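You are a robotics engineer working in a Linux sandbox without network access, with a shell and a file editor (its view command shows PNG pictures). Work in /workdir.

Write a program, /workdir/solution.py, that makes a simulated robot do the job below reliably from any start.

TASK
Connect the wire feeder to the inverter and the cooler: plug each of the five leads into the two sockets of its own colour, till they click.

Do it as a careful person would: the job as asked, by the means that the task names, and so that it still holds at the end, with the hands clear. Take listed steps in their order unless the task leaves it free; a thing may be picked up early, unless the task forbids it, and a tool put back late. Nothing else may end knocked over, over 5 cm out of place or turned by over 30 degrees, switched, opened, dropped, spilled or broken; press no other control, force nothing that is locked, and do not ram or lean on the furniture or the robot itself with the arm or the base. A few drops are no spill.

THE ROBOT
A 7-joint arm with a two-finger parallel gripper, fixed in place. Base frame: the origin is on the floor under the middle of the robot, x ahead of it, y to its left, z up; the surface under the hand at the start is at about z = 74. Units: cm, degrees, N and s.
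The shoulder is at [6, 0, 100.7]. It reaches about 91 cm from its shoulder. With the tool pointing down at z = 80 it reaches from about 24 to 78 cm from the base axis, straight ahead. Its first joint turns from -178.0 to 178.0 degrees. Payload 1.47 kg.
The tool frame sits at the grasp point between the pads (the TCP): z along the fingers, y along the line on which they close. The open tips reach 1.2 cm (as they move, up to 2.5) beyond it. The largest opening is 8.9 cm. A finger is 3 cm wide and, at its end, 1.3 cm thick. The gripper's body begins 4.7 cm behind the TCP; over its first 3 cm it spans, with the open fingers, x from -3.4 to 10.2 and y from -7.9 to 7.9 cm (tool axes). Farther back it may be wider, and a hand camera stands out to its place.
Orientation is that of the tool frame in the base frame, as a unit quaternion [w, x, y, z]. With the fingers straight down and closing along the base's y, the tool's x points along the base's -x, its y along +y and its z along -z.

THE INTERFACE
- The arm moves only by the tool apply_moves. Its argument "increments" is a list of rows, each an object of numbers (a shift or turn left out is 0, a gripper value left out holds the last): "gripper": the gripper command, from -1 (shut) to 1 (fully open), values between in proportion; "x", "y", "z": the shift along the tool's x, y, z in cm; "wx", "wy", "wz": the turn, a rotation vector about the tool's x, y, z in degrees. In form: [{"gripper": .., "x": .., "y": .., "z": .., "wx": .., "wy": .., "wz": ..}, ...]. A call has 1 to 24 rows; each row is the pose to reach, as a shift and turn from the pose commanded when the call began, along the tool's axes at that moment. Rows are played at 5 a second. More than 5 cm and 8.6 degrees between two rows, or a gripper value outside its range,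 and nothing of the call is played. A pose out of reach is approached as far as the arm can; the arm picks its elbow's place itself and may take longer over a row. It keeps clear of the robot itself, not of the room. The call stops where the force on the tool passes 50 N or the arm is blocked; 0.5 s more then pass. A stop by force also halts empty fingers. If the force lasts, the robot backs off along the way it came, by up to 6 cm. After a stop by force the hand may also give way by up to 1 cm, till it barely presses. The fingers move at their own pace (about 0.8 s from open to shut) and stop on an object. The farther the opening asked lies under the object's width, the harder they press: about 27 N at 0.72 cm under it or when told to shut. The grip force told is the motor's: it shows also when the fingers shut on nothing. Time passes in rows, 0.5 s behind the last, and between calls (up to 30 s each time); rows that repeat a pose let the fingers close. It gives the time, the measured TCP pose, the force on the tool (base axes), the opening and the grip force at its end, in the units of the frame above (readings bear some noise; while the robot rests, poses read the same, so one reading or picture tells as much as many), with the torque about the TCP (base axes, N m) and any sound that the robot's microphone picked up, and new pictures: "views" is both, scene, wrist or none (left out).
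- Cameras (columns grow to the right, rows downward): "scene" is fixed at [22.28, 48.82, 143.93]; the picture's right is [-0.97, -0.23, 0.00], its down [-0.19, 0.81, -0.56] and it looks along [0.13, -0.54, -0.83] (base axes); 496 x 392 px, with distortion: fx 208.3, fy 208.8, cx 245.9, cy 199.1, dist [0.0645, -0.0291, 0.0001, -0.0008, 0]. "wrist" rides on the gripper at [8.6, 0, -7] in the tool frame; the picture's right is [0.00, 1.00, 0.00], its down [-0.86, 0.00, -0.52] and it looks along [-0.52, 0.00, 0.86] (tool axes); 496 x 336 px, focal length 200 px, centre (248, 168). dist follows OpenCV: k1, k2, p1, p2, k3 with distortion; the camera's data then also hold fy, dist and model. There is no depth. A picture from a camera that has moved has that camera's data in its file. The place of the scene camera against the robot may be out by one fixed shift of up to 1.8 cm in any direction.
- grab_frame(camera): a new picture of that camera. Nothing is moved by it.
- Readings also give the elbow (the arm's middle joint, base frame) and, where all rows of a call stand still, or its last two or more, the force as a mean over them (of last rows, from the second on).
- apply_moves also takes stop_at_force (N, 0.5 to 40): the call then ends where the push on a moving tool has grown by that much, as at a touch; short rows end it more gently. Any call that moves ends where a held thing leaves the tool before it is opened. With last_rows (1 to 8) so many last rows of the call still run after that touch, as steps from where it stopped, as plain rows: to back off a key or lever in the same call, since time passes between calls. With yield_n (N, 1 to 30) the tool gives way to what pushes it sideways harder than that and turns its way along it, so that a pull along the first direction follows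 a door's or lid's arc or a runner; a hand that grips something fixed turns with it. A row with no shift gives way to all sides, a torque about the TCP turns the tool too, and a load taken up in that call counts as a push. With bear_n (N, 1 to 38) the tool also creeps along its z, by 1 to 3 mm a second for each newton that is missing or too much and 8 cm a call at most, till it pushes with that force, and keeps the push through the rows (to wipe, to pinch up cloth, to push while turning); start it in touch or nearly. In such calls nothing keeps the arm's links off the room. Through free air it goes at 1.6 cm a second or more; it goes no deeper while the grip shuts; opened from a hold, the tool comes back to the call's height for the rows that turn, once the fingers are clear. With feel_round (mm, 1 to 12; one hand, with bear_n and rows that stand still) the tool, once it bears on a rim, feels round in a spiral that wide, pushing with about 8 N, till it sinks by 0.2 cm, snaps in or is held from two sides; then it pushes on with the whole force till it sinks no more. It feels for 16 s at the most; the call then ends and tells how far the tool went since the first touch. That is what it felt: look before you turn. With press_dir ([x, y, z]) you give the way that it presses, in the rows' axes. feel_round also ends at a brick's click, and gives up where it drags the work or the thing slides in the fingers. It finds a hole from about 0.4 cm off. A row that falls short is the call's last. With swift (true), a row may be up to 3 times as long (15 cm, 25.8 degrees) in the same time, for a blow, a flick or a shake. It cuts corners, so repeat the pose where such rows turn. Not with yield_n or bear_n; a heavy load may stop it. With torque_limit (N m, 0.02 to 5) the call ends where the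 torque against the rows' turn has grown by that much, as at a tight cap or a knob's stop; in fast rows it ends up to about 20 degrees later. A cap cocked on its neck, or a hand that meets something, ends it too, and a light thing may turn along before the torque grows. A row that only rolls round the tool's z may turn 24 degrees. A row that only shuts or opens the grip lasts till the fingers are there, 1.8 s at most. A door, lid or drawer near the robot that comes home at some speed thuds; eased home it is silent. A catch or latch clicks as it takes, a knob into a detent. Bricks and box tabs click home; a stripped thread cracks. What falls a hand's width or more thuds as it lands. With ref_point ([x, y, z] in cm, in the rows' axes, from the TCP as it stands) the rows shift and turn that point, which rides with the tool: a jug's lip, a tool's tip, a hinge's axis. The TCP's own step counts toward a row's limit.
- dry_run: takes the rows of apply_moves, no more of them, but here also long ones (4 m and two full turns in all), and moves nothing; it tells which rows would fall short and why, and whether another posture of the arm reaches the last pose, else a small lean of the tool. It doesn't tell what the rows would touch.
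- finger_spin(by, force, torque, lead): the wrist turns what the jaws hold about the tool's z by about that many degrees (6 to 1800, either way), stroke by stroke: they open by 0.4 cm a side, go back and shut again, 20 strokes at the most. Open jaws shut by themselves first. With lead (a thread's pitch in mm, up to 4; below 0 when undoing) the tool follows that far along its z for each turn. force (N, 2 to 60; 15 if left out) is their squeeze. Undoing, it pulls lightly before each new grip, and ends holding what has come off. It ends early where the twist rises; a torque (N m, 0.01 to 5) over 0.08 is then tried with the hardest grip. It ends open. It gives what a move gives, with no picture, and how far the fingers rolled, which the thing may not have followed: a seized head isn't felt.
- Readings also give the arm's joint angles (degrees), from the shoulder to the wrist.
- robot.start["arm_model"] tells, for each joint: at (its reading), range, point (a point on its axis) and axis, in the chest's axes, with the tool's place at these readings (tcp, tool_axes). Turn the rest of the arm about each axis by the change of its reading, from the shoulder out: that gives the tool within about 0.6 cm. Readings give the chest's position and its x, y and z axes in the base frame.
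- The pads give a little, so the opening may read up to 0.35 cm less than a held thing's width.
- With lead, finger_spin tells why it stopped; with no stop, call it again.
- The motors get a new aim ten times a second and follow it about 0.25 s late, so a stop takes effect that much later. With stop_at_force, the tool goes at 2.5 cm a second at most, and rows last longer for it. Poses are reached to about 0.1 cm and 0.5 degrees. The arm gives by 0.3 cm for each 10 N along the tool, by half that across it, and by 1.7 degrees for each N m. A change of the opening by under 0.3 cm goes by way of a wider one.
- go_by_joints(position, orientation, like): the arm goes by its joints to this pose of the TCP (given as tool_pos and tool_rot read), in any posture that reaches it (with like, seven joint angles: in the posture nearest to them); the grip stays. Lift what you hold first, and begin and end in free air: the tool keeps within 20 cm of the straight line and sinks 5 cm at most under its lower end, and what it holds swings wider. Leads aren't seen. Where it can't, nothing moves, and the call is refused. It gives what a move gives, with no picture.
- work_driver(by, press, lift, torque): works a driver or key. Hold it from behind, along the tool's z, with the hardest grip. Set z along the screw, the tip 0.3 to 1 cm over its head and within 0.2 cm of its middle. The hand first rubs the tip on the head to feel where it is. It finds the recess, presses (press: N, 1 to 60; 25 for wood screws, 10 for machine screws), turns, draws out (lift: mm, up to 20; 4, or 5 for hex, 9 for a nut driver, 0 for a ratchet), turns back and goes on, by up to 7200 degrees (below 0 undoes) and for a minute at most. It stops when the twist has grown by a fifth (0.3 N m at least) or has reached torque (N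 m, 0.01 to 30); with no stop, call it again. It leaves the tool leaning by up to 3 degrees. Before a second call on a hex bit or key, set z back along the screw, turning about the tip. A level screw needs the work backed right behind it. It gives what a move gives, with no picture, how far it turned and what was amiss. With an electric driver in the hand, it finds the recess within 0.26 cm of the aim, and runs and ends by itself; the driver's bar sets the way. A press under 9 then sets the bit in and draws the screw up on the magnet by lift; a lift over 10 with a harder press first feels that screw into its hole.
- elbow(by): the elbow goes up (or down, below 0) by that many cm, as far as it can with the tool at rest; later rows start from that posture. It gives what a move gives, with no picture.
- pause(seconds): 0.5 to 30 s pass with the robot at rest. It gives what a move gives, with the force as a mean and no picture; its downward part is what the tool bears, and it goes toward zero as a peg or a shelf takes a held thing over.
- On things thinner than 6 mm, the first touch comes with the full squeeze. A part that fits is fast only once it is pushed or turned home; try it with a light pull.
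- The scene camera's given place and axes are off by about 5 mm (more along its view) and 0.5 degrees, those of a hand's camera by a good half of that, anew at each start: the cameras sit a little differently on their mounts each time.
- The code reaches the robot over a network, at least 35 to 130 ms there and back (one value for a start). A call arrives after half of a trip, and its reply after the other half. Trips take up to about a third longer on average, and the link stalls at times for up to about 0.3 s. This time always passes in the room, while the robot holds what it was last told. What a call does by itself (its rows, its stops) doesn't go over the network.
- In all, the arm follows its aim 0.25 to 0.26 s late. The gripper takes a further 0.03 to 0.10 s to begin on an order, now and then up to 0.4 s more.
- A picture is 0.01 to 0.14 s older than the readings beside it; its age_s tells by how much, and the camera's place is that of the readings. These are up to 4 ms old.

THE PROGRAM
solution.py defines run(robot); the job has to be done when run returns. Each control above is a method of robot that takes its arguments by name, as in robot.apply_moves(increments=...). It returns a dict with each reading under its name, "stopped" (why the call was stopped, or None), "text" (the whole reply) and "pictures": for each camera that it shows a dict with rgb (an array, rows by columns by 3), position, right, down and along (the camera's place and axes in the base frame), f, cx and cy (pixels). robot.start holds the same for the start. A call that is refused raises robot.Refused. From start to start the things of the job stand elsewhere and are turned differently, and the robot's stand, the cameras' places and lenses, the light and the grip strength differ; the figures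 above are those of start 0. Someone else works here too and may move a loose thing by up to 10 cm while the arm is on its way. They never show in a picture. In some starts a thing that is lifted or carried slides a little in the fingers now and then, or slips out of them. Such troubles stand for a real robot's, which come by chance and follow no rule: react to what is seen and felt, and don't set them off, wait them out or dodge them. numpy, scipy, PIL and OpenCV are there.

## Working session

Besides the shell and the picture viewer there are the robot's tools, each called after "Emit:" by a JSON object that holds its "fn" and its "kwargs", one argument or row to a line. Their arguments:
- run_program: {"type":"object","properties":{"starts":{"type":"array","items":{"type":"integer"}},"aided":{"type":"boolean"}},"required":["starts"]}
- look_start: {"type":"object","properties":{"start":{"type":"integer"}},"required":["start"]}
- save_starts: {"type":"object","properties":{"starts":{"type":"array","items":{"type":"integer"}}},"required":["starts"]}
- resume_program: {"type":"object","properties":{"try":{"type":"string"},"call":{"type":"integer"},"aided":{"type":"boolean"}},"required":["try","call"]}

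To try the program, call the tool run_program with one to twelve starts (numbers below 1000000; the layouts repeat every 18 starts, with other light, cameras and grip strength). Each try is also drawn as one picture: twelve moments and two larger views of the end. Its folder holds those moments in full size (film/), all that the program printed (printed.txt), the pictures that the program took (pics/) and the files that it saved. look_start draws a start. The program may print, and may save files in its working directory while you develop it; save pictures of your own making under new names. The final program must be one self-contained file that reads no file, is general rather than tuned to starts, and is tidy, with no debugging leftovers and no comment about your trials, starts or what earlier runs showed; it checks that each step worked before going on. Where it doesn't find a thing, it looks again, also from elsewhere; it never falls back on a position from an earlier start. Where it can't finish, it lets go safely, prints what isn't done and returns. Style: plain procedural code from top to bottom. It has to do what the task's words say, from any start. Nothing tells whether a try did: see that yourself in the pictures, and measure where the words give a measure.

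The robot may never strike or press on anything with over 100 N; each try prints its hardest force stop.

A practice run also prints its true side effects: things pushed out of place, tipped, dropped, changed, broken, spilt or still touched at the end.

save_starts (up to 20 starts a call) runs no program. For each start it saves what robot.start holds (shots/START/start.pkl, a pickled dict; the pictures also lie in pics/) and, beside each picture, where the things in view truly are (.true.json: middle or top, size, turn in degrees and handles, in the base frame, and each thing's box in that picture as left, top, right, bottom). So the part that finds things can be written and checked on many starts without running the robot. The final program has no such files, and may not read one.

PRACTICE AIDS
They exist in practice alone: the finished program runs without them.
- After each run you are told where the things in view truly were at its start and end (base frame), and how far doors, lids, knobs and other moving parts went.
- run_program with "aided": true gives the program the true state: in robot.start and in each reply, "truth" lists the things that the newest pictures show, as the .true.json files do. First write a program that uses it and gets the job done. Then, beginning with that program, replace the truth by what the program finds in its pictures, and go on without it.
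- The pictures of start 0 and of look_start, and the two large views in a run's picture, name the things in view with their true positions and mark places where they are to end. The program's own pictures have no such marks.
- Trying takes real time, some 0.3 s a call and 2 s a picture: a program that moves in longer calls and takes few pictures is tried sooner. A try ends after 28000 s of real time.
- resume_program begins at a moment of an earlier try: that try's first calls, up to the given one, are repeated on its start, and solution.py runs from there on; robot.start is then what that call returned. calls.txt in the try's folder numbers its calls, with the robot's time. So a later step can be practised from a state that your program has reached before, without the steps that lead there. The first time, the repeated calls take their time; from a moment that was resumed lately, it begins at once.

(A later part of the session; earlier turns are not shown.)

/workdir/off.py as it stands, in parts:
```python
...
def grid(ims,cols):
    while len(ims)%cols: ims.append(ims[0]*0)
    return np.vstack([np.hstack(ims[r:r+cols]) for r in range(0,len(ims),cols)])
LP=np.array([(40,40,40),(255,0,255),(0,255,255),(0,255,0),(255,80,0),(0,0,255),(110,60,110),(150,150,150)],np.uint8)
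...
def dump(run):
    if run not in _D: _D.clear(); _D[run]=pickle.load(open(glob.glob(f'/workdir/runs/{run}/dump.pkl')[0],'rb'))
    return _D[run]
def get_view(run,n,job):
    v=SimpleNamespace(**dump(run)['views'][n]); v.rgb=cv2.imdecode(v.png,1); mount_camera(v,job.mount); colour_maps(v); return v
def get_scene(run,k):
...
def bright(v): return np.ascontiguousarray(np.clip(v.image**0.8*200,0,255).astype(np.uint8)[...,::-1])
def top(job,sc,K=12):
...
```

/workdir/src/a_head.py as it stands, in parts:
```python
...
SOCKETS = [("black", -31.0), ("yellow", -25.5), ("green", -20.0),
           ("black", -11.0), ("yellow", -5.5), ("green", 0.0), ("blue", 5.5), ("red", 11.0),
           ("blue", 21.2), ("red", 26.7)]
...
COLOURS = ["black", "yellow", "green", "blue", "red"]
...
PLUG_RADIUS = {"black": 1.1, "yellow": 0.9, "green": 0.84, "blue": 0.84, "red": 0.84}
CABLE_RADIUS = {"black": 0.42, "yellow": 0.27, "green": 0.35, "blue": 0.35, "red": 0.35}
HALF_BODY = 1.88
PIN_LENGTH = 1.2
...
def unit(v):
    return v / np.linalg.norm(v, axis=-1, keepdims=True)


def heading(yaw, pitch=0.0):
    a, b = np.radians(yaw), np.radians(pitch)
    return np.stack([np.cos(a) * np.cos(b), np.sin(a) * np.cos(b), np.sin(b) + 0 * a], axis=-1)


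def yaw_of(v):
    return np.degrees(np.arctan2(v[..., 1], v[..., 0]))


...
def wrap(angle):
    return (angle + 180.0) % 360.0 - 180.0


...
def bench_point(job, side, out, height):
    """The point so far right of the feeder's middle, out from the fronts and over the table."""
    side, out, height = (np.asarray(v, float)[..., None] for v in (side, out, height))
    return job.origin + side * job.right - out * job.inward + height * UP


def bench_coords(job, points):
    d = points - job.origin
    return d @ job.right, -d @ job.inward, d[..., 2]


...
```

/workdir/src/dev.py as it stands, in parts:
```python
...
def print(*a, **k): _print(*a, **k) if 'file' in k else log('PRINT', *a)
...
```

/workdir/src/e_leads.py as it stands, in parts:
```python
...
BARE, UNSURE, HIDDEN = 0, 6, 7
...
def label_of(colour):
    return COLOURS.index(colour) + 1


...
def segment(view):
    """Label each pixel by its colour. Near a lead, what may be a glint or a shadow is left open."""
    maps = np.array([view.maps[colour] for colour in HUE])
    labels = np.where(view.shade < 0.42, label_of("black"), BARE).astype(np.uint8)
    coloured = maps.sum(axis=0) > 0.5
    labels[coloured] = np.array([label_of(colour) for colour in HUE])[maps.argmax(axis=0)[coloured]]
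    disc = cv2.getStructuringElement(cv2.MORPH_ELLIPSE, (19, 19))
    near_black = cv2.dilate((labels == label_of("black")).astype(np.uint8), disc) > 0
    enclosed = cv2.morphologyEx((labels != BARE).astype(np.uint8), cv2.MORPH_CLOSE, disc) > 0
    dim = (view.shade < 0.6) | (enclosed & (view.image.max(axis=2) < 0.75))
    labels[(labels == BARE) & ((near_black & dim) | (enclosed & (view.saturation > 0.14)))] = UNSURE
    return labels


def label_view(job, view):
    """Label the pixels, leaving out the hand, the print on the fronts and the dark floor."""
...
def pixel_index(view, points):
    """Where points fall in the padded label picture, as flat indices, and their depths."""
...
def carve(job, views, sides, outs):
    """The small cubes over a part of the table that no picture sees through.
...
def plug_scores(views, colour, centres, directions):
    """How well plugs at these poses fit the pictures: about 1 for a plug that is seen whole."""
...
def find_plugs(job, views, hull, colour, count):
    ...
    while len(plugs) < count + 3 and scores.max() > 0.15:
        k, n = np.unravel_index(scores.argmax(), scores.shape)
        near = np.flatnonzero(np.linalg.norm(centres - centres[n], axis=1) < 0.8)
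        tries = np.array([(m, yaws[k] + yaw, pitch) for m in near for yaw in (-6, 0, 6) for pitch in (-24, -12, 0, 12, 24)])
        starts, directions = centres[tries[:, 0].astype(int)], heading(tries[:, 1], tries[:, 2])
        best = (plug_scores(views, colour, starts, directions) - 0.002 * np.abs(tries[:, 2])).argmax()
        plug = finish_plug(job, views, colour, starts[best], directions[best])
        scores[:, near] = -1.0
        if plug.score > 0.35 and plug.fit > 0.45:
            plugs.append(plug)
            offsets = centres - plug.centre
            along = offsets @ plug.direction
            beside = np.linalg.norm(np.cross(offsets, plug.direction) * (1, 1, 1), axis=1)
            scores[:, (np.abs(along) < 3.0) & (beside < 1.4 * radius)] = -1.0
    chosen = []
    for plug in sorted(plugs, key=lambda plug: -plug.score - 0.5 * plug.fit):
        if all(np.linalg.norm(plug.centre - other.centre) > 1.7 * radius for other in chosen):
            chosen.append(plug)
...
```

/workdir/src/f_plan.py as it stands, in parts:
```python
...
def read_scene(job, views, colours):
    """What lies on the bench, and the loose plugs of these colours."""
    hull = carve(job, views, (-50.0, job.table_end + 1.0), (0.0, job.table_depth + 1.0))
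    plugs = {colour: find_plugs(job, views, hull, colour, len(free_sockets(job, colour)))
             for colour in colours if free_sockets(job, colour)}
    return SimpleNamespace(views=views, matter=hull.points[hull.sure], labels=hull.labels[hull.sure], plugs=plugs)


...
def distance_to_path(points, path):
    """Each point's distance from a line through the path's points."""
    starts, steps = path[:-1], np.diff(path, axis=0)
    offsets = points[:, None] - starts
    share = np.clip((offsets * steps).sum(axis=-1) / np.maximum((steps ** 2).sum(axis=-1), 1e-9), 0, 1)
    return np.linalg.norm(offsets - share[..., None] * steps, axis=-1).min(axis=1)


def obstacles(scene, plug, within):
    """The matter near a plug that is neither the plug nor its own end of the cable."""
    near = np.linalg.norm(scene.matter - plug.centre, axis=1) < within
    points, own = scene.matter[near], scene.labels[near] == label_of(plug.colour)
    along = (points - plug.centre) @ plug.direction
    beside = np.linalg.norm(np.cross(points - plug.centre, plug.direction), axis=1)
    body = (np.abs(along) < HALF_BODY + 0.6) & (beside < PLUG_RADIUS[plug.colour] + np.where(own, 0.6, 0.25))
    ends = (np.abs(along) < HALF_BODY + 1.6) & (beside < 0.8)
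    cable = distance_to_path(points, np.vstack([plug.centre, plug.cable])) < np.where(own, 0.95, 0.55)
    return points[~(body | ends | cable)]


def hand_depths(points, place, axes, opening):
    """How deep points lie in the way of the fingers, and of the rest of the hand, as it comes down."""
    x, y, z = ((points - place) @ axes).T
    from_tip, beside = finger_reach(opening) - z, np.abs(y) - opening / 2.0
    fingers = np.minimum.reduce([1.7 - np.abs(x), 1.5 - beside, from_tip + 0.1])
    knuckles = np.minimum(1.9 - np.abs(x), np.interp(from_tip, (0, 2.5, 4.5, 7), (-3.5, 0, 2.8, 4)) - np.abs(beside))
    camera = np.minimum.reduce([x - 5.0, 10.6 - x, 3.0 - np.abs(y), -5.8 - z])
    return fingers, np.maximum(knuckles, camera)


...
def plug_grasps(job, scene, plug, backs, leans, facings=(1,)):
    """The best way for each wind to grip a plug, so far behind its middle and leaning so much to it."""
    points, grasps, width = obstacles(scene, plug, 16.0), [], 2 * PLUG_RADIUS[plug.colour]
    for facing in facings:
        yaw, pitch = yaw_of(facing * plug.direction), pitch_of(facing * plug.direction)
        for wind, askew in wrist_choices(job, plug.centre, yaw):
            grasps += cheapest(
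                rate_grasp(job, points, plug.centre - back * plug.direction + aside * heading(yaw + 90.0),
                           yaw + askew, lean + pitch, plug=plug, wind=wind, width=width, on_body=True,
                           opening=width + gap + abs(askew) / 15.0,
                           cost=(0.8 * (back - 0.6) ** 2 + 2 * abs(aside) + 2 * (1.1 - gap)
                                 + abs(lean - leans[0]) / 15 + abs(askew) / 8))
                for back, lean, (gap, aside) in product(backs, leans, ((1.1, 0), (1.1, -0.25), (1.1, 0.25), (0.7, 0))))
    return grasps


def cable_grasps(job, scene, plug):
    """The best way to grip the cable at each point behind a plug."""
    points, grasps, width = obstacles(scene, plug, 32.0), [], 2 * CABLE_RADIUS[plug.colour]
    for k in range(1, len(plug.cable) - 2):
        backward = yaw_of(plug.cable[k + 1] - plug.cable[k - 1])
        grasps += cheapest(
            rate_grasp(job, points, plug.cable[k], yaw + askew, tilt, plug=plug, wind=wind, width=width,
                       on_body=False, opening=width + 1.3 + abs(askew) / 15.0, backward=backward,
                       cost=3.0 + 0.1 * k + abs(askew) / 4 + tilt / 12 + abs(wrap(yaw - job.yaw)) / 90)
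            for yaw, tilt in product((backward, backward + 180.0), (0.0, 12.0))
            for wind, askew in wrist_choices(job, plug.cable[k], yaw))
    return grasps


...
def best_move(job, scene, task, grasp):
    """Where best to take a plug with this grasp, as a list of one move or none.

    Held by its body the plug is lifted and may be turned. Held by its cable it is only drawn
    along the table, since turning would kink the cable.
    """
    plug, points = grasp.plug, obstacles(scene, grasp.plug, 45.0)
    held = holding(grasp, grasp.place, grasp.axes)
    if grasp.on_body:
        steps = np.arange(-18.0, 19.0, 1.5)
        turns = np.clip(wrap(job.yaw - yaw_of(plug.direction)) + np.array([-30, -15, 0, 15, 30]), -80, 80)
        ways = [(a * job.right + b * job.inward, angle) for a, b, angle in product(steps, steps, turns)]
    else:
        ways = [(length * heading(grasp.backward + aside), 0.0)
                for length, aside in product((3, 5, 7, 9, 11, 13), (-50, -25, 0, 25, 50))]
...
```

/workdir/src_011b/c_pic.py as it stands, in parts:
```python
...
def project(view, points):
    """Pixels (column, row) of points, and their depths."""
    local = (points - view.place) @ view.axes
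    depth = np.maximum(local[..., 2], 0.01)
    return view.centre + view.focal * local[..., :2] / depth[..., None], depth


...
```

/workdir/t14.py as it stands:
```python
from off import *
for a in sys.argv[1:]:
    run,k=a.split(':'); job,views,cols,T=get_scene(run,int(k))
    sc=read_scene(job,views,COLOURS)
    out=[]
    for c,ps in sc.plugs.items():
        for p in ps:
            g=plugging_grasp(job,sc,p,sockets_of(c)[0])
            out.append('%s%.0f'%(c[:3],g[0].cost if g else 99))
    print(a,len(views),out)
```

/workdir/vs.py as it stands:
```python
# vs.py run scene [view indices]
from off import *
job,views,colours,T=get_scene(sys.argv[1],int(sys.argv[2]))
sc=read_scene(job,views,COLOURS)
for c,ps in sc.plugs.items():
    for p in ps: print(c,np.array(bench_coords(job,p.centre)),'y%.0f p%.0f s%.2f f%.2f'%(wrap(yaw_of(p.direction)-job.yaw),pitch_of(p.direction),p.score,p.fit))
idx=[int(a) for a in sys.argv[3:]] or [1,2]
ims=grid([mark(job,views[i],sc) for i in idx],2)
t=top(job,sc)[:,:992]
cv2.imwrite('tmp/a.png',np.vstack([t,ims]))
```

View /workdir/tmp/a.png

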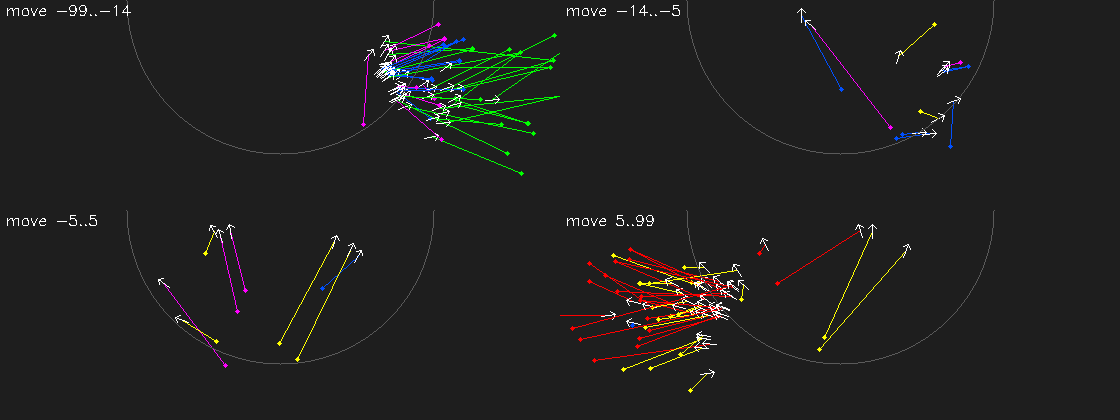

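```bash
cd /workdir && cat > sc.py <<'E'
# sc.py run time socket... : the socket check's views, cropped round the sockets
from off import *
ims=[]
for a in sys.argv[1:]:
    run,t,s=a.split(':'); s=int(s); D=dump(run); job=SimpleNamespace(**D['job']); ns=[n for n,v in enumerate(D['views']) if v['clock']<=float(t)+.1][-5:]
    views=[get_view(run,n,job) for n in ns]
    for v in views: label_view(job,v)
    c=job.sockets[s]-1.9*job.inward; print(a,[round(float(plug_scores([v,v],SOCKETS[s][0],c[None],job.inward[None])[0]),2) for v in views])
    views.sort(key=lambda v:np.linalg.norm(v.place-c))
    for v in views[:2]:
        p=project(v,c)[0]; M=np.float32([[2,0,110-2*p[0]],[0,2,100-2*p[1]]])
        ims+=[cv2.warpAffine(bright(v),M,(220,220)),cv2.warpAffine(LP[v.labels[1:-1,1:-1]],M,(220,220),flags=0)]
cv2.imwrite('tmp/a.png',grid(ims,4))
E
OMP_NUM_THREADS=1 python sc.py 014_start2:1273.5:0 014_start2:1273.5:3 014_start2:1273.5:2
```

```text
014_start2:1273.5:0 [0.0, 0.0, 0.05, 0.0, -0.1]
014_start2:1273.5:3 [0.0, 0.15, 0.15, -0.05, 0.0]
014_start2:1273.5:2 [0.0, 0.21, 0.48, 0.4, 0.44]
```

View /workdir/tmp/a.png

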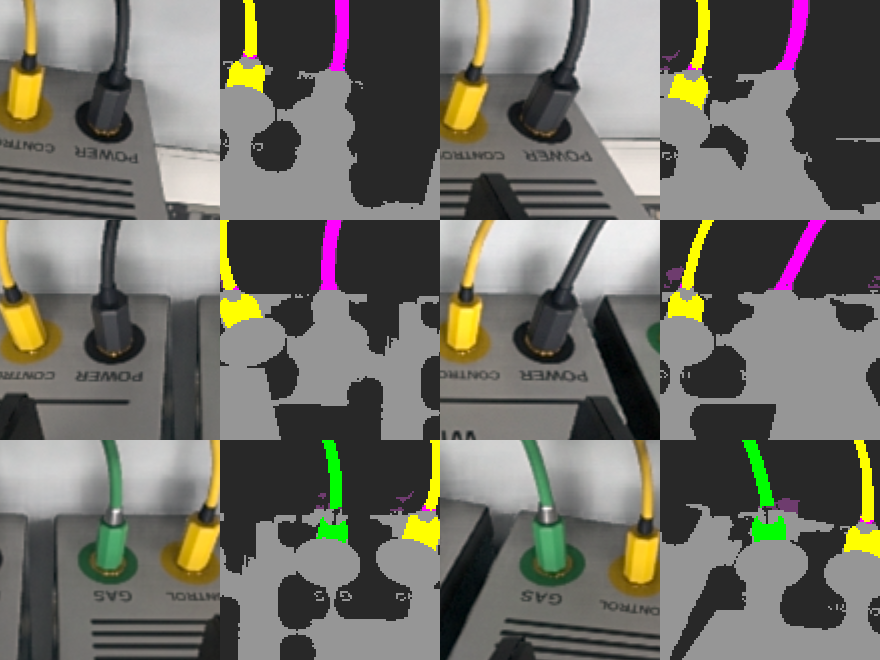

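```bash
cd /workdir && cp -r src src_014 && python - <<'E'
import re
def sub(f,a,b):
    s=open('src/'+f).read(); assert s.count(a)==1,(f,a,s.count(a)); open('src/'+f,'w').write(s.replace(a,b))
def cut(f,start,end,b):
    s=open('src/'+f).read(); i=s.index(start); j=s.index(end,i) if end else len(s); open('src/'+f,'w').write(s[:i]+b+s[j:])
cut('f_plan.py','def obstacles','def hand_depths','''def outline_mask(view, plug):
    """The pixels that a plug and its own end of the cable cover, with a margin."""
    mask = np.zeros(view.labels.shape, np.uint8)
    along = np.linspace(-HALF_BODY + 0.4, HALF_BODY - 0.4, 9)[:, None]
    cable = np.vstack([plug.centre + (HALF_BODY + PIN_LENGTH) * plug.direction, plug.centre, plug.cable])
    cable = np.concatenate([np.linspace(a, b, 5) for a, b in zip(cable, cable[1:])])
    for points, radius in ((plug.centre + along * plug.direction, PLUG_RADIUS[plug.colour] + 0.35),
                           (cable, CABLE_RADIUS[plug.colour] + 0.35)):
        for pixel, depth in zip(*project(view, points)):
            if depth > 3.0:
                cv2.circle(mask, tuple(int(v + 1.5) for v in pixel), int(radius * view.focal / depth), 1, -1)
    return mask > 0


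def obstacles(scene, plug):
    """The matter that is neither this plug, nor its own end of the cable, nor merely hidden behind them."""
    points, own = scene.matter, scene.labels == label_of(plug.colour)
    along = (points - plug.centre) @ plug.direction
    beside = np.linalg.norm(np.cross(points - plug.centre, plug.direction), axis=1)
    body = (np.abs(along) < HALF_BODY + 0.6) & (beside < PLUG_RADIUS[plug.colour] + np.where(own, 0.6, 0.25))
    ends = (np.abs(along) < HALF_BODY + 1.6) & (beside < 0.8)
    cable = distance_to_path(points, np.vstack([plug.centre, plug.cable])) < np.where(own, 0.95, 0.55)
    sightings = 0
    for view in scene.views:
        index, _ = pixel_index(view, points)
        seen = view.labels.ravel()[index]
        sightings += (seen != HIDDEN) & (~outline_mask(view, plug).ravel()[index] | (~own & (seen == scene.labels)))
    return points[~(body | ends | cable) & (sightings >= 2)]


def around(points, centre, within):
    return points[np.linalg.norm(points - centre, axis=1) < within]


''')
sub('f_plan.py','''    return SimpleNamespace(views=views, matter=hull.points[hull.sure], labels=hull.labels[hull.sure], plugs=plugs)
''','''    scene = SimpleNamespace(views=views, matter=hull.points[hull.sure], labels=hull.labels[hull.sure], plugs=plugs)
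    for plug in sum(plugs.values(), []):
        plug.obstacles = obstacles(scene, plug)
    return scene
''')
s=open('src/f_plan.py').read()
s=s.replace("obstacles(scene, plug, 16.0)","around(plug.obstacles, plug.centre, 16.0)").replace("obstacles(scene, plug, 32.0)","plug.obstacles").replace("obstacles(scene, grasp.plug, 45.0)","grasp.plug.obstacles")
open('src/f_plan.py','w').write(s)
E
sed -i 's/\baround(/wrap_fn(/g' src/dev.py; OMP_NUM_THREADS=1 python t14.py 011_start0:0 011_start0:1 011_start1:0 011_start1:1 011_start2:0 011_start2:1 011_start3:0 011_start3:1 014_start17:0 014_start5:0
```

```text
011_start0:0 4 ['bla0', 'bla2', 'yel0', 'yel1', 'gre2', 'gre1', 'blu0', 'blu0', 'red0', 'red0']
011_start0:1 7 ['bla0', 'bla4', 'yel0', 'yel1', 'gre2', 'gre1', 'blu0', 'blu0', 'red0', 'red0']
011_start1:0 4 ['bla4', 'bla18', 'yel0', 'yel3', 'gre1', 'gre2', 'blu0', 'blu0', 'red17', 'red16']
011_start1:1 7 ['bla4', 'bla11', 'yel0', 'yel3', 'gre1', 'gre1', 'blu0', 'blu0', 'red10', 'red10']
011_start2:0 4 ['bla3', 'bla2', 'yel0', 'yel1', 'gre1', 'gre0', 'blu0', 'blu0', 'red9', 'red6']
011_start2:1 7 ['bla2', 'bla2', 'yel0', 'yel1', 'gre0', 'gre1', 'blu0', 'blu0', 'red6', 'red2']
011_start3:0 4 ['bla2', 'bla2', 'yel0', 'yel0', 'gre1', 'gre2', 'blu10', 'blu7', 'red1', 'red1']
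011_start3:1 7 ['bla0', 'bla0', 'yel0', 'yel0', 'gre1', 'gre1', 'blu11', 'blu70', 'red0', 'red0']
014_start17:0 4 ['bla22', 'bla31', 'yel1', 'yel1', 'gre0', 'gre0', 'blu0', 'blu0', 'red0', 'red0']
014_start5:0 4 ['bla0', 'bla0', 'yel0', 'yel4', 'gre1', 'gre1', 'blu0', 'blu0', 'red0', 'red0']
```

```bash
cd /workdir && grep -h -A6 "^ *\(1191\|1412\).[0-9] == work" runs/014_start9/log.txt | cut -c1-130 | grep -v PRINT; grep -h -B6 -A4 "^ *\(1268\|1343\).[0-9] == work" runs/014_start14/log.txt | cut -c1-130| grep -v PRINT
```

```text
1191.7 == work yellow [-20.3  18.6   1.1] y82 p-6 s0.80 f0.89 n19 -> socket 1 cost 15.0 loops []
1202.0 scene 33 call 567 pics [138, 139, 140, 141, 142, 143, 144] plugged [0, 3, 4, 9]
1202.0     yellow [-5.5  1.4  5.1] y0 p-0 s0.95 f0.90 n19 err [ 0.3 -0.   0.1  0.4 -0.8]
1202.0 !! TROUBLE it isn't there at a closer look
1212.6 scene 34 call 575 pics [145, 146, 147, 148] plugged [0, 3, 4, 9]
1212.6 == work yellow [-20.3  18.7   1.1] y82 p-5 s0.82 f0.88 n19 -> socket 1 cost 15.0 loops []
--
1412.4 == work red [10.1 23.9  1.1] y85 p-8 s0.97 f0.88 n19 -> socket 7 cost 5.7 loops []
1424.6 scene 44 call 684 pics [175, 176, 177, 178, 179, 180, 181, 182, 183, 184, 185, 186] plugged [0, 3, 4, 9]
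1424.6     red [26.6  1.6  5.1] y-0 p2 s1.27 f0.98 n19 err [ 0.2 -0.   0.   0.8  1.2]
1424.6 !! TROUBLE it isn't there at a closer look
1439.3 scene 45 call 692 pics [187, 188, 189, 190] plugged [0, 3, 4, 9]
1439.3     MISSING blue
1225.1   took 2.23 firm True lean 29 short -0.01
1246.7   pushed True tip err [-0.13, 1.49, -0.38]
1251.4      . stopped in row 3: the force on the tool changed by as much as was aske   [-29.7   6.2  10.4] F [-0.3, -2.0, -4.2] w 
1258.3      . None thud  [-29.1  11.9  17.6] F [-0.3, -0.3, 0.3] w 8.87
1268.9 scene 34 call 599 pics [146, 147, 148, 149] plugged [0, 1, 2, 4, 6, 7, 8, 9]
1268.9     black [-16.5  15.6   2.2] y136 p35 s0.45 f0.50 n3 err [ 2.6 -0.4  0.9 22.1 35.1] BAD
1268.9 == work black [-16.5  15.6   2.2] y136 p35 s0.45 f0.50 n3 -> socket 3 cost 15.0 loops ['green']
1280.2 scene 35 call 605 pics [146, 147, 148, 149, 150, 151, 152] plugged [0, 1, 2, 4, 6, 7, 8, 9]
1280.2     MISSING black
1280.2 !! TROUBLE it isn't there at a closer look
--
1309.2     MISSING black
1309.2 !! TROUBLE it isn't there at a closer look
1324.5 scene 38 call 627 pics [160, 161, 162, 163] plugged [0, 1, 2, 4, 6, 7, 8, 9]
1324.5     MISSING black
1343.8 scene 39 call 637 pics [160, 161, 162, 163, 164, 165, 166, 167, 168] plugged [0, 1, 2, 4, 6, 7, 8, 9]
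1343.8 == work black [-14.6  14.3   1.1] y-67 p-1 s1.03 f0.60 n19 -> socket 3 cost 15.0 loops ['green']
1355.9 scene 40 call 643 pics [160, 161, 162, 163, 164, 165, 166, 167, 168, 169, 170, 171] plugged [0, 1, 2, 4, 6, 7, 8, 9]
1355.9     MISSING black
1355.9 !! TROUBLE it isn't there at a closer look
```

```bash
cd /workdir && OMP_NUM_THREADS=1 python vs.py 014_start14 40 9 10
```

```text
green [-14.88  11.85   1.32] y-65 p-15 s0.98 f0.87
```

View /workdir/tmp/a.png

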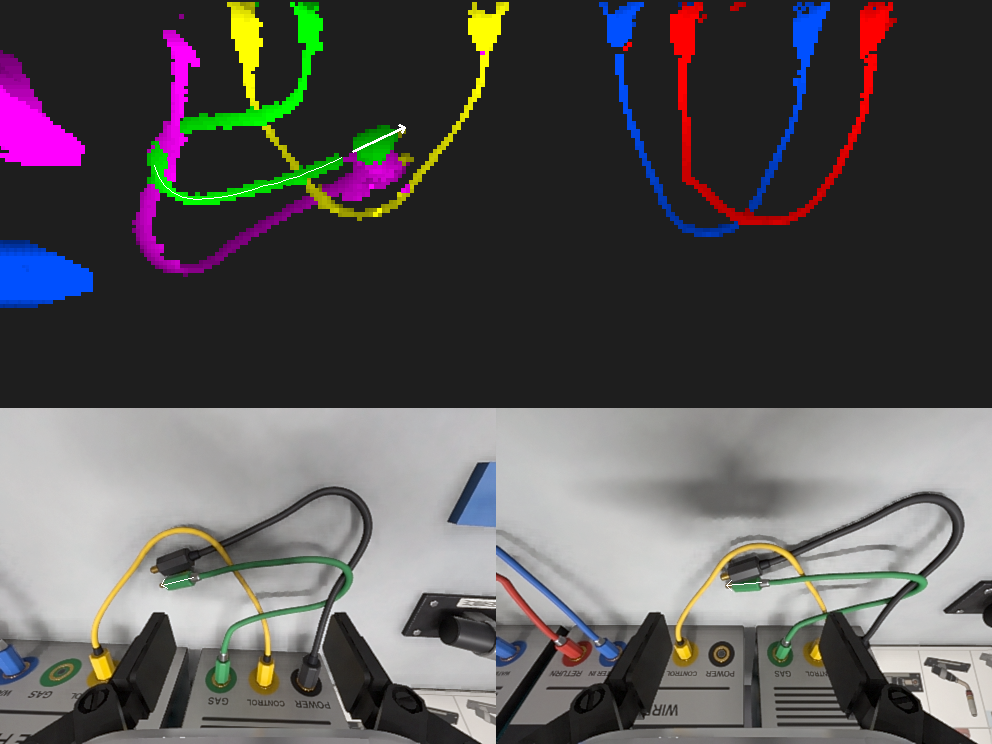

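```bash
cd /workdir && cat > ed.py <<'E'
def sub(f,a,b,n=1):
    s=open('/workdir/src/'+f).read(); assert s.count(a)==n or (n==0 and a in s),(f,a,s.count(a)); open('/workdir/src/'+f,'w').write(s.replace(a,b))
def cut(f,start,end,b):
    s=open('/workdir/src/'+f).read(); i=s.index(start); j=s.index(end,i) if end else len(s); open('/workdir/src/'+f,'w').write(s[:i]+b+s[j:])
E
python - <<'E'
from ed import *
sub('f_plan.py','''        plug.obstacles = obstacles(scene, plug)
''','''        plug.obstacles, plug.under = obstacles(scene, plug), covering(scene, plug)
''')
sub('f_plan.py','''def around(points''','''def covering(scene, plug):
    """The other leads that lie over a plug's cable: each one's label and the nearest point of the cable."""
    path = np.vstack([plug.cable[0] + 0.8 * plug.direction, plug.cable])
    steps = np.arange(0.0, len(path) - 1.0, 0.2)
    points = np.column_stack([np.interp(steps, np.arange(len(path)), column) for column in path.T])
    ways, seen = np.gradient(points, axis=0), []
    for view in scene.views:
        across = unit(np.cross(ways, view.place - points))[:, None] * np.linspace(-0.6, 0.6, 9)[:, None]
        seen.append(view.labels.ravel()[pixel_index(view, points[:, None] + across)[0]])
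    seen, crossings = np.array(seen), []
    broken = (seen == label_of(plug.colour)).sum(axis=2) < 5.0 * CABLE_RADIUS[plug.colour]
    for label in {label_of(colour) for colour in COLOURS if colour != plug.colour}:
        matter = scene.matter[scene.labels == label]
        gaps = np.linalg.norm(points[:, None, :2] - matter[:, :2], axis=2).min(axis=1, initial=9.0)
        gaps[steps < 1.2] += label == label_of("black")
        for k in np.flatnonzero(gaps < 0.3)[::-1]:
            near = np.abs(steps - steps[k]) < 4.5
            covered = (broken & ((seen == label).sum(axis=2) >= 3))[:, near].any(axis=1)
            in_sight = covered | (seen[:, near] != HIDDEN).all(axis=(1, 2))
            if covered.sum() >= max(2, 0.65 * in_sight.sum()):
                crossings.append((label, max(int(steps[k]) - 1, 0)))
                break
    return crossings


def around(points''')
sub('e_leads.py','''        if plug.score > 0.35 and plug.fit > 0.45:
''','''        seated = any(np.linalg.norm(job.sockets[k] - HALF_BODY * job.inward - plug.centre) < 2.0 for k in job.plugged)
        if plug.score > 0.35 and plug.fit > 0.25 and plug.score + 2.0 * plug.fit > 1.4 and not seated:
''')
E
cat > t15.py <<'E'
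from off import *
from multiprocessing import Pool
def one(a):
    run,t=a; S=dump(run)['scenes']; k=[i for i,e in enumerate(S) if e['clock']<=t+1][-1]
    job,views,cols,T=get_scene(run,k); sc=read_scene(job,views,COLOURS); im=np.ascontiguousarray(top(job,sc,6)[:,30:])
    for p in sum(sc.plugs.values(),[]):
        for l,k in p.under:
            s,o,_=bench_coords(job,p.cable[k]); cv2.circle(im,(int((s+41)*6),int(o*6)),9,tuple(int(x) for x in LP[l]),2)
    cv2.putText(im,'%s t%d v%d'%(run[4:],t,len(views)),(5,198),0,.4,(255,255,255),1); return im
A=[]
for a in sys.argv[1:]:
    if 'start' in a: run=a
    else: A.append((run,int(a)))
cv2.imwrite('tmp/a.png',grid(Pool(2).map(one,A,1),3))
E
OMP_NUM_THREADS=1 python t15.py 014_start14 1111 1197 1220 1356 014_start1 49 330 383 014_start9 39 570 014_start0 883 895 1353 014_start7 49 014_start3 37 389
```

```text
(no output)
```

View /workdir/tmp/a.png

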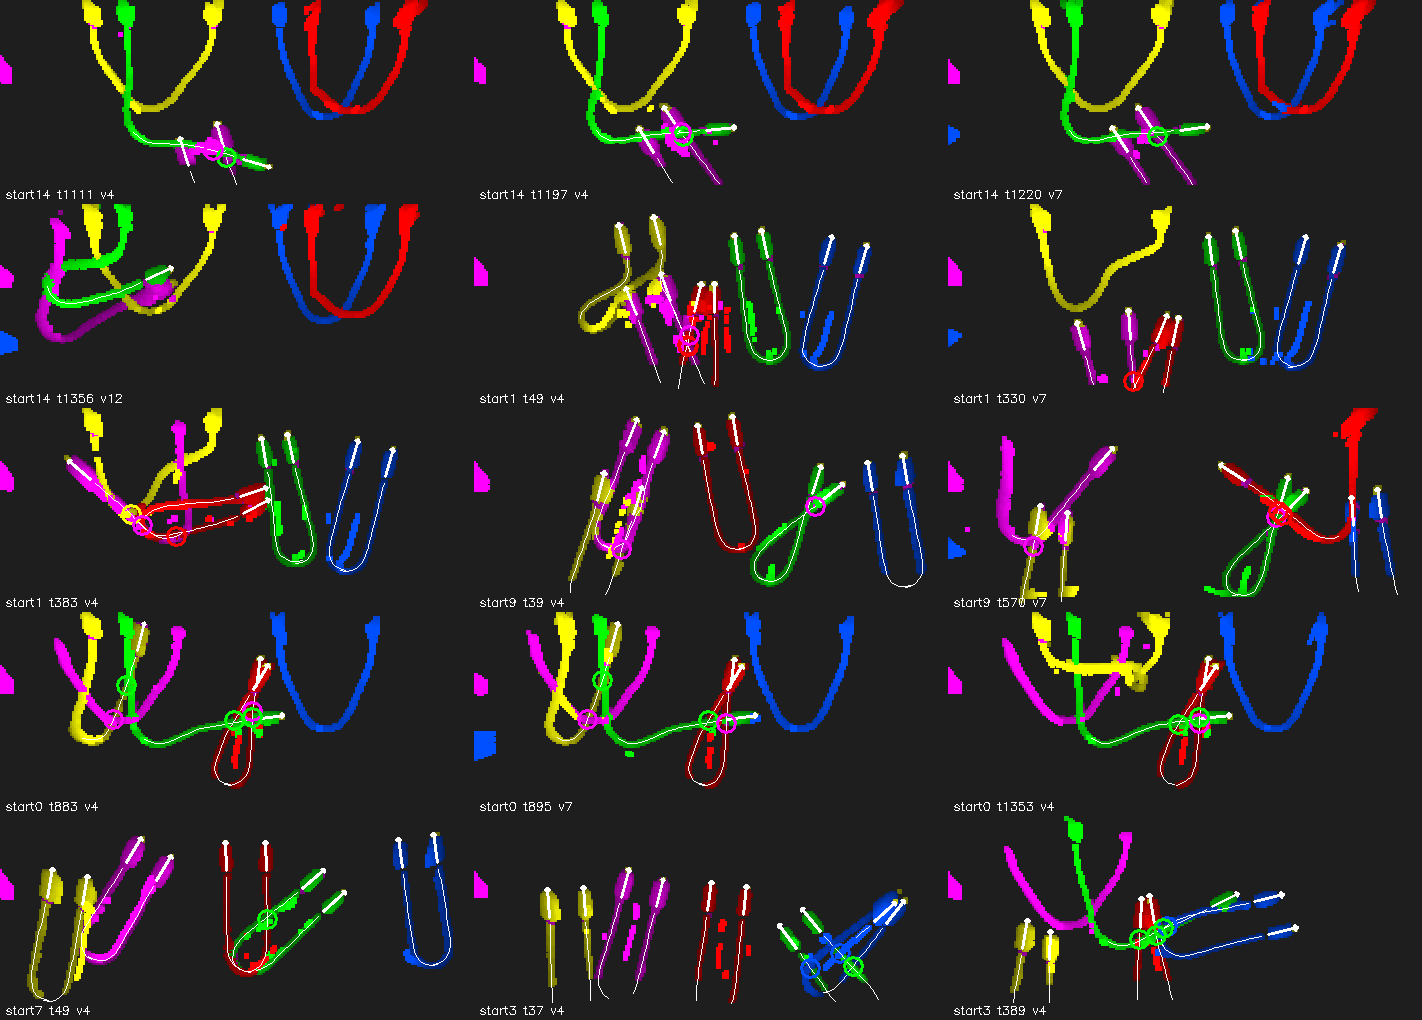

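```bash
cd /workdir && python - <<'E'
from ed import *
cut('f_plan.py',"    for label in {label_of(colour)","def around(",'''    for colour in set(COLOURS) - {plug.colour}:
        matter = scene.matter[scene.labels == label_of(colour)]
        gaps = np.linalg.norm(points[:, None, :2] - matter[:, :2], axis=2)
        crossed = (gaps < 0.3).any(axis=1) & ((np.abs(gaps - 2.5) < 0.8).sum(axis=1) >= 8)
        overlaid = broken & ((seen == label_of(colour)).sum(axis=2) >= 3) & ((steps > 1.5) | (colour != "black"))
        for k in np.flatnonzero(crossed)[::-1]:
            near = np.abs(steps - steps[k]) < max(0.6, matter[gaps[k] < 0.3, 2].mean() - points[k, 2]) + 0.5
            covered = overlaid[:, near].any(axis=1)
            in_sight = covered | (seen[:, near] != HIDDEN).all(axis=(1, 2))
            if covered.sum() >= max(2, 0.65 * in_sight.sum()):
                crossings.append((label_of(colour), max(int(steps[k]) - 1, 0)))
                break
    return crossings


''')
E
cat > t16.py <<'E'
from off import *
job,views,cols,T=get_scene(sys.argv[1],int(sys.argv[2])); c=sys.argv[3]
old=finish_plug
def finish_plug(job,views,colour,centre,direction):
    p=old(job,views,colour,centre,direction); print(np.array(bench_coords(job,centre)),'y%.0f'%wrap(yaw_of(direction)-job.yaw),'s%.2f'%plug_scores(views,colour,centre[None],direction[None])[0],'->',np.array(bench_coords(job,p.centre)),'y%.0f s%.2f f%.2f'%(wrap(yaw_of(p.direction)-job.yaw),p.score,p.fit)); return p
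read_scene(job,views,[c])
for t in T:
    if c in t['name']: print('truth',np.array(bench_coords(job,np.array(t['centre']))),(t['yaw']+90-job.yaw+90)%180-90)
E
OMP_NUM_THREADS=1 python t16.py 014_start14 40 black | tail -12; OMP_NUM_THREADS=1 python t15.py 014_start14 1197 014_start1 49 383 014_start9 39 570 014_start0 883 895 014_start3 37 389
```

```text
truth [-31.02   1.82   5.04] -0.15176458493762368
truth [-14.5   14.17   1.24] -66.15176458493762
```

View /workdir/tmp/a.png

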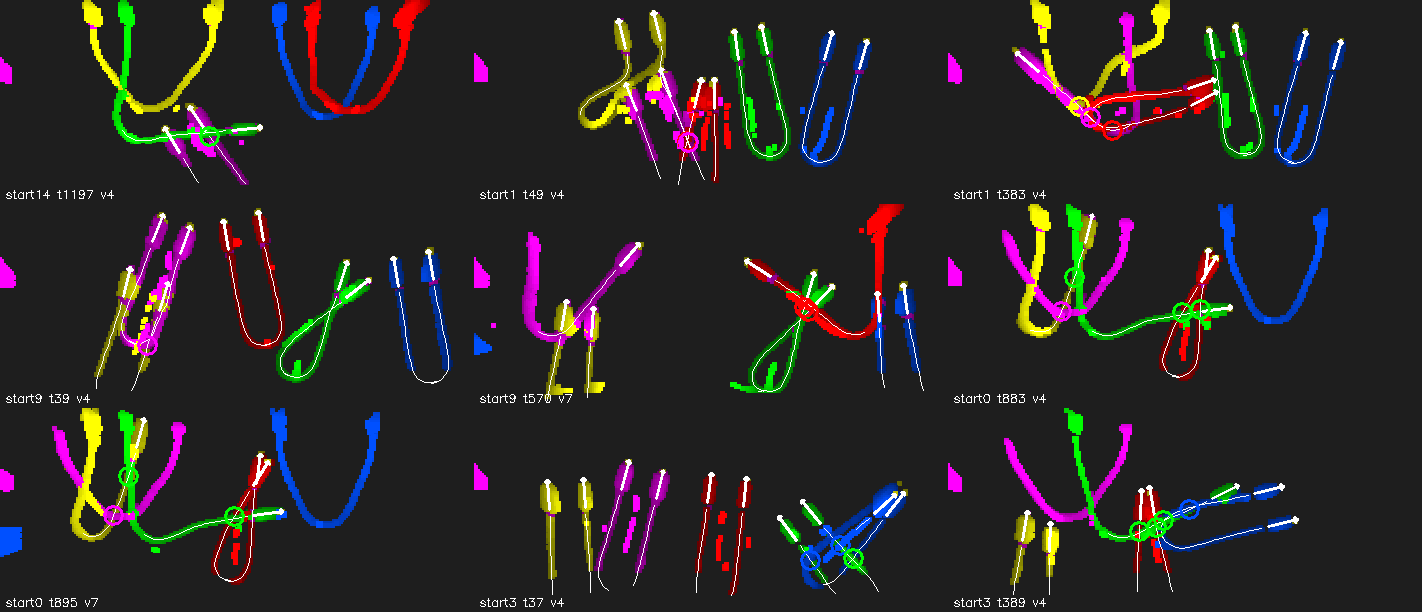

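```bash
cd /workdir && cat > lv.py <<'E'
# lv.py run scene side out : crops of all views with their labels
from off import *
job,views,cols,T=get_scene(sys.argv[1],int(sys.argv[2])); c=bench_point(job,float(sys.argv[3]),float(sys.argv[4]),1.0); ims=[]
for v in views:
    p,d=project(v,c)
    if not(0<p[0]<496 and 0<p[1]<336): continue
    z=d/9; M=np.float32([[z,0,90-z*p[0]],[0,z,70-z*p[1]]])
    ims.append(np.vstack([cv2.warpAffine(bright(v),M,(180,140)),cv2.warpAffine(LP[v.labels[1:-1,1:-1]],M,(180,140),flags=0)]))
cv2.imwrite('tmp/a.png',grid(ims[-8:],min(8,len(ims))))
E
OMP_NUM_THREADS=1 python lv.py 014_start14 40 -14.5 14.2; cp tmp/a.png tmp/b.png; OMP_NUM_THREADS=1 python lv.py 014_start1 0 -6 23;  python -c "
import cv2,numpy as np
a=cv2.imread('tmp/a.png')[:140];b=cv2.imread('tmp/b.png');a=np.pad(a,((0,0),(0,b.shape[1]-a.shape[1]),(0,0)));cv2.imwrite('tmp/a.png',np.vstack([b,a]))"
```

```text
(no output)
```

View /workdir/tmp/a.png

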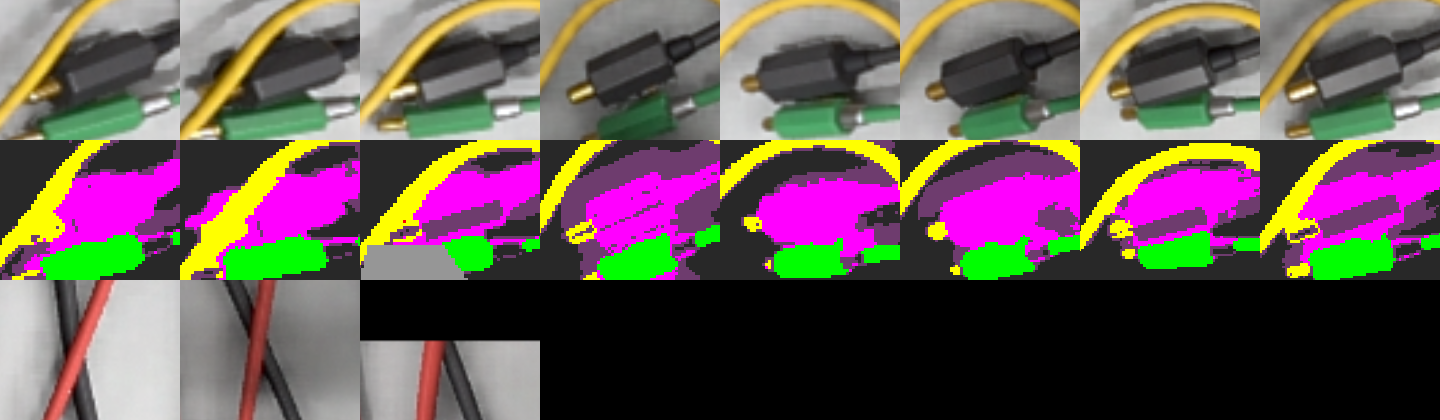

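```bash
cd /workdir && sed -i 's/^read_scene/import off; off.finish_plug=finish_plug\nread_scene/' t16.py && OMP_NUM_THREADS=1 python t16.py 014_start14 40 black | head -8; cat > t17.py <<'E'
from off import *
job,views,cols,T=get_scene('014_start1',0); sc=read_scene(job,views,['black','red'])
for p in sum(sc.plugs.values(),[]):
    c=np.array(bench_coords(job,p.cable)).T
    if np.linalg.norm(c[:,:2]-(-6,23),axis=1).min()>1.2: continue
    print(p.colour,p.under,np.round(c[:9,2],1))
    for v in views:
        k=np.linalg.norm(c[:,:2]-(-6,23),axis=1).argmin()
        pts=np.linspace(p.cable[k-2],p.cable[k+2],7); ac=unit(np.cross(p.cable[k+1]-p.cable[k-1],v.place-pts))[:,None]*np.linspace(-.6,.6,9)[:,None]
        print(' '.join(''.join('.KYGBR?H'[x] for x in r) for r in v.labels.ravel()[pixel_index(v,pts[:,None]+ac)[0]]))
E
OMP_NUM_THREADS=1 python t17.py
```

```text
[-16.67  15.58   1.39] y123 s0.70 -> [-16.88  15.94   1.87] y137 s0.55 f0.37
[-14.36  15.25   1.39] y-87 s0.63 -> [-14.39  15.61   1.58] y-90 s0.48 f0.34
[-14.36  15.25   1.39] y-87 s0.63 -> [-14.39  15.61   1.58] y-90 s0.48 f0.34
[-17.99  16.24   1.39] y-129 s0.34 -> [-18.21  15.75   1.56] y-119 s-0.01 f0.38
[-14.36  12.94   2.05] y-45 s0.38 -> [-14.51  12.93   2.48] y-66 s0.14 f0.48
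[-15.02  12.61   1.06] y-45 s0.31 -> [-15.6   13.21   1.32] y-42 s0.30 f0.33
[-18.32  16.24   1.06] y-123 s0.28 -> [-18.06  16.67   1.19] y-121 s0.15 f0.19
truth [-31.02   1.82   5.04] -0.15176458493762368
black [(5, 7)] [1.2 1.1 1.  0.8 0.6 0.4 0.4 0.4 0.4]
RRRRRKKK. ?RRRRRRK. KKRRRRR?H KKKKRRRRH K?KKKRRHH .?KKKKHHH .?KKKHHHH
?KKKKKKK. RRRKKKK?. RRRRRKK.. KRRRRRR.. K?KRRRRRR ?KKKKKRRR .KKKKKK??
??KKKKK.. K?KKKKK?? RRKKKKK.? RRRRRKK.? RRRRRRR?. ??KRRRRRR ??KKKKRRR
??KKKKK.. K?KKKKK?. K?KKKKK.. RRKKKKK?. RRRRRKK.. HHHHHHHHH HHHHHHHHH
red [] [1.2 1.2 1.2 1.2 1.2 1.2 1.2 1.1 1.1]
..RRRRRRR ??KRRRRRK KKRRRRRR. KKRRRRHHH KKHHHHHHH HHHHHHHHH HHHHHHHHH
?.RRRRRRK ?.RRRRRRK KRRRRRRRK KKRRRRR.. KKRRRRR.. K?RRRRR.. ??RRRR...
..RRRRR?? ..RRRRRRK ?.RRRRRRK ??RRRRRRK ?RRRRRRR. KKRRRRR.? KKRRRRR..
..RRRRR?? ..RRRRR?K ..RRRRR?K ...RRRRRK HHHHHHHHH HHHHHHHHH HHHHHHHHH
```

```bash
cd /workdir && python - <<'E'
from ed import *
sub('e_leads.py','''| (enclosed & (view.saturation > 0.14)))] = UNSURE
''','''| (enclosed & (view.saturation > 0.14)))] = UNSURE
    specks = cv2.morphologyEx((labels == BARE).astype(np.uint8), cv2.MORPH_TOPHAT, np.ones((3, 3), np.uint8)) > 0
    labels[specks & near_black] = UNSURE
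''')
E
OMP_NUM_THREADS=1 python t16.py 014_start14 40 black | head -3; OMP_NUM_THREADS=1 python t16.py 014_start14 35 black | head -3;  OMP_NUM_THREADS=1 python t16.py 014_start14 34 black | head -4; sed -i 's/len(e\[.views.\])!=NV/len(e["views"]) not in NV/; s/^NV=.*/NV=eval(sys.argv[3]) if len(sys.argv)>3 else (7,12)/; /is_seated/d; /for s in range(10):/d' ev.py; time OMP_NUM_THREADS=1 python ev.py '014*' all '(7,12)'
```

```text
[-16.67  15.58   1.39] y123 s0.72 -> [-16.88  15.94   1.87] y137 s0.59 f0.37
[-14.36  14.92   1.06] y-87 s0.64 -> [-14.42  15.54   1.51] y-89 s0.55 f0.34
[-14.03  14.92   1.06] y-51 s0.59 -> [-13.62  15.62   1.59] y-57 s0.09 f0.49
[-16.67  15.58   1.72] y129 s0.75 -> [-16.74  15.84   1.56] y133 s0.48 f0.35
[-16.34  15.25   1.06] y135 s0.74 -> [-16.48  15.76   1.3 ] y137 s0.57 f0.38
[-14.03  14.92   1.06] y-87 s0.71 -> [-14.33  15.61   1.64] y-90 s0.56 f0.35
[-16.67  15.58   1.72] y123 s0.72 -> [-16.79  15.79   1.22] y133 s0.48 f0.41
[-16.67  15.25   1.39] y129 s0.66 -> [-16.71  15.8    1.36] y133 s0.51 f0.40
[-13.7   15.25   1.39] y-87 s0.70 -> [-12.89  15.6    1.8 ] y-92 s0.16 f0.40
[-14.03  14.92   1.06] y-51 s0.53 -> [-14.27  14.93   1.1 ] y-33 s0.28 f0.33multiprocessing.pool.RemoteTraceback: 
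"""
Traceback (most recent call last):
  File "/workdir/ev.py", line 20, in one
    sc=read_scene(job,views,cols)
  File "/workdir/src/f_plan.py", line 42, in read_scene
    hull = carve(job, views, (-50.0, job.table_end + 1.0), (0.0, job.table_depth + 1.0))
  File "/workdir/src/e_leads.py", line 103, in carve
    grown = np.where(view.labels == BARE, cv2.dilate(view.labels, cv2.getStructuringElement(cv2.MORPH_CROSS, (3, 3))),
                     ^^^^^^^^^^^
AttributeError: 'types.SimpleNamespace' object has no attribute 'labels'
"""

The above exception was the direct cause of the following exception:

Traceback (most recent call last):
  File "/workdir/ev.py", line 34, in <module>
    R=Pool(2).map(one,[os.path.basename(p) for p in sorted(glob.glob('runs/'+sys.argv[1]))],1)
AttributeError: 'types.SimpleNamespace' object has no attribute 'labels'

real	0m6.088s
user	0m8.859s
sys	0m1.186s
```

```bash
cd /workdir && sed -i 's/^        views=\[get_view(run,n,job) for n in e\[.views.\]\]/&\n        for v in views: label_view(job,v)/' ev.py; cat > t17.py <<'E'
from off import *
for k in (34,35,40):
    job,views,cols,T=get_scene('014_start14',k)
    hull = carve(job, views, (-50.0, job.table_end + 1.0), (0.0, job.table_depth + 1.0))
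    side,out,height=bench_coords(job,hull.points); radius=1.1
    likely = ((hull.votes[:, 1] >= 1) & (hull.room > 0.6 * radius) & (height > radius - 0.25)& (out > 1.0) & ~((height > 3.5) & (out < 4.5)) & (side > -40.0) & (side < job.table_end))
    c=bench_point(job,-14.5,14.17,1.2); i=np.linalg.norm(hull.points-c,axis=1).argsort()[:3]
    print(likely.sum(),np.linalg.norm(hull.points[i]-c,axis=1),hull.votes[i].tolist(),hull.room[i],plug_scores(views,'black',c[None],heading(job.yaw-66)[None]))
E
OMP_NUM_THREADS=1 python t17.py
```

```text
125 [0.22 0.25 0.25] [[0, 2, 0, 0, 0, 0, 1, 1], [0, 2, 0, 0, 0, 0, 1, 1], [0, 2, 0, 0, 0, 0, 1, 1]] [0.14 0.   0.  ] [0.93]
85 [0.22 0.25 0.25] [[0, 5, 0, 0, 0, 0, 1, 1], [0, 4, 0, 0, 0, 0, 2, 1], [0, 4, 0, 0, 0, 0, 2, 1]] [0.14 0.   0.  ] [0.92]
54 [0.22 0.25 0.25] [[0, 10, 0, 0, 0, 0, 0, 2], [0, 7, 0, 0, 0, 0, 3, 2], [0, 8, 0, 0, 0, 0, 2, 2]] [0.14 0.   0.  ] [0.92]
```

```bash
cd /workdir && OMP_NUM_THREADS=1 python lv.py 014_start14 34 -14.5 14.2; cat >> t17.py <<'E'
for v in views[:9]:
    p=project(v,c)[0].round().astype(int)
    if 3<p[0]<490 and 3<p[1]<330: print(v.image.max(2)[p[1]-3:p[1]+4,p[0]],v.shade[p[1]-3:p[1]+4,p[0]],v.labels[p[1]-2:p[1]+5,p[0]+1])
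E
OMP_NUM_THREADS=1 python t17.py | tail -n +4
```

```text
[0.25 0.26 0.27 0.28 0.29 0.22 0.2 ] [0.31 0.32 0.33 0.34 0.35 0.27 0.24] [1 1 1 1 1 1 1]
[0.18 0.26 0.63 0.87 0.83 0.83 0.85] [0.17 0.24 0.59 0.81 0.78 0.77 0.79] [1 1 6 0 0 0 0]
[0.19 0.27 0.34 0.33 0.35 0.35 0.35] [0.18 0.25 0.32 0.31 0.33 0.33 0.33] [1 1 1 1 1 1 1]
[0.17 0.18 0.18 0.21 0.35 0.4  0.41] [0.15 0.17 0.17 0.2  0.33 0.37 0.38] [1 1 1 1 1 1 1]
[0.18 0.16 0.24 0.5  0.64 0.61 0.59] [0.17 0.14 0.22 0.46 0.59 0.56 0.55] [1 1 1 6 6 6 6]
[0.32 0.3  0.3  0.3  0.3  0.33 0.19] [0.42 0.4  0.39 0.39 0.39 0.43 0.25] [1 1 1 1 1 6 1]
[0.31 0.34 0.33 0.33 0.33 0.34 0.33] [0.31 0.34 0.33 0.33 0.33 0.35 0.33] [1 1 1 1 1 1 1]
```

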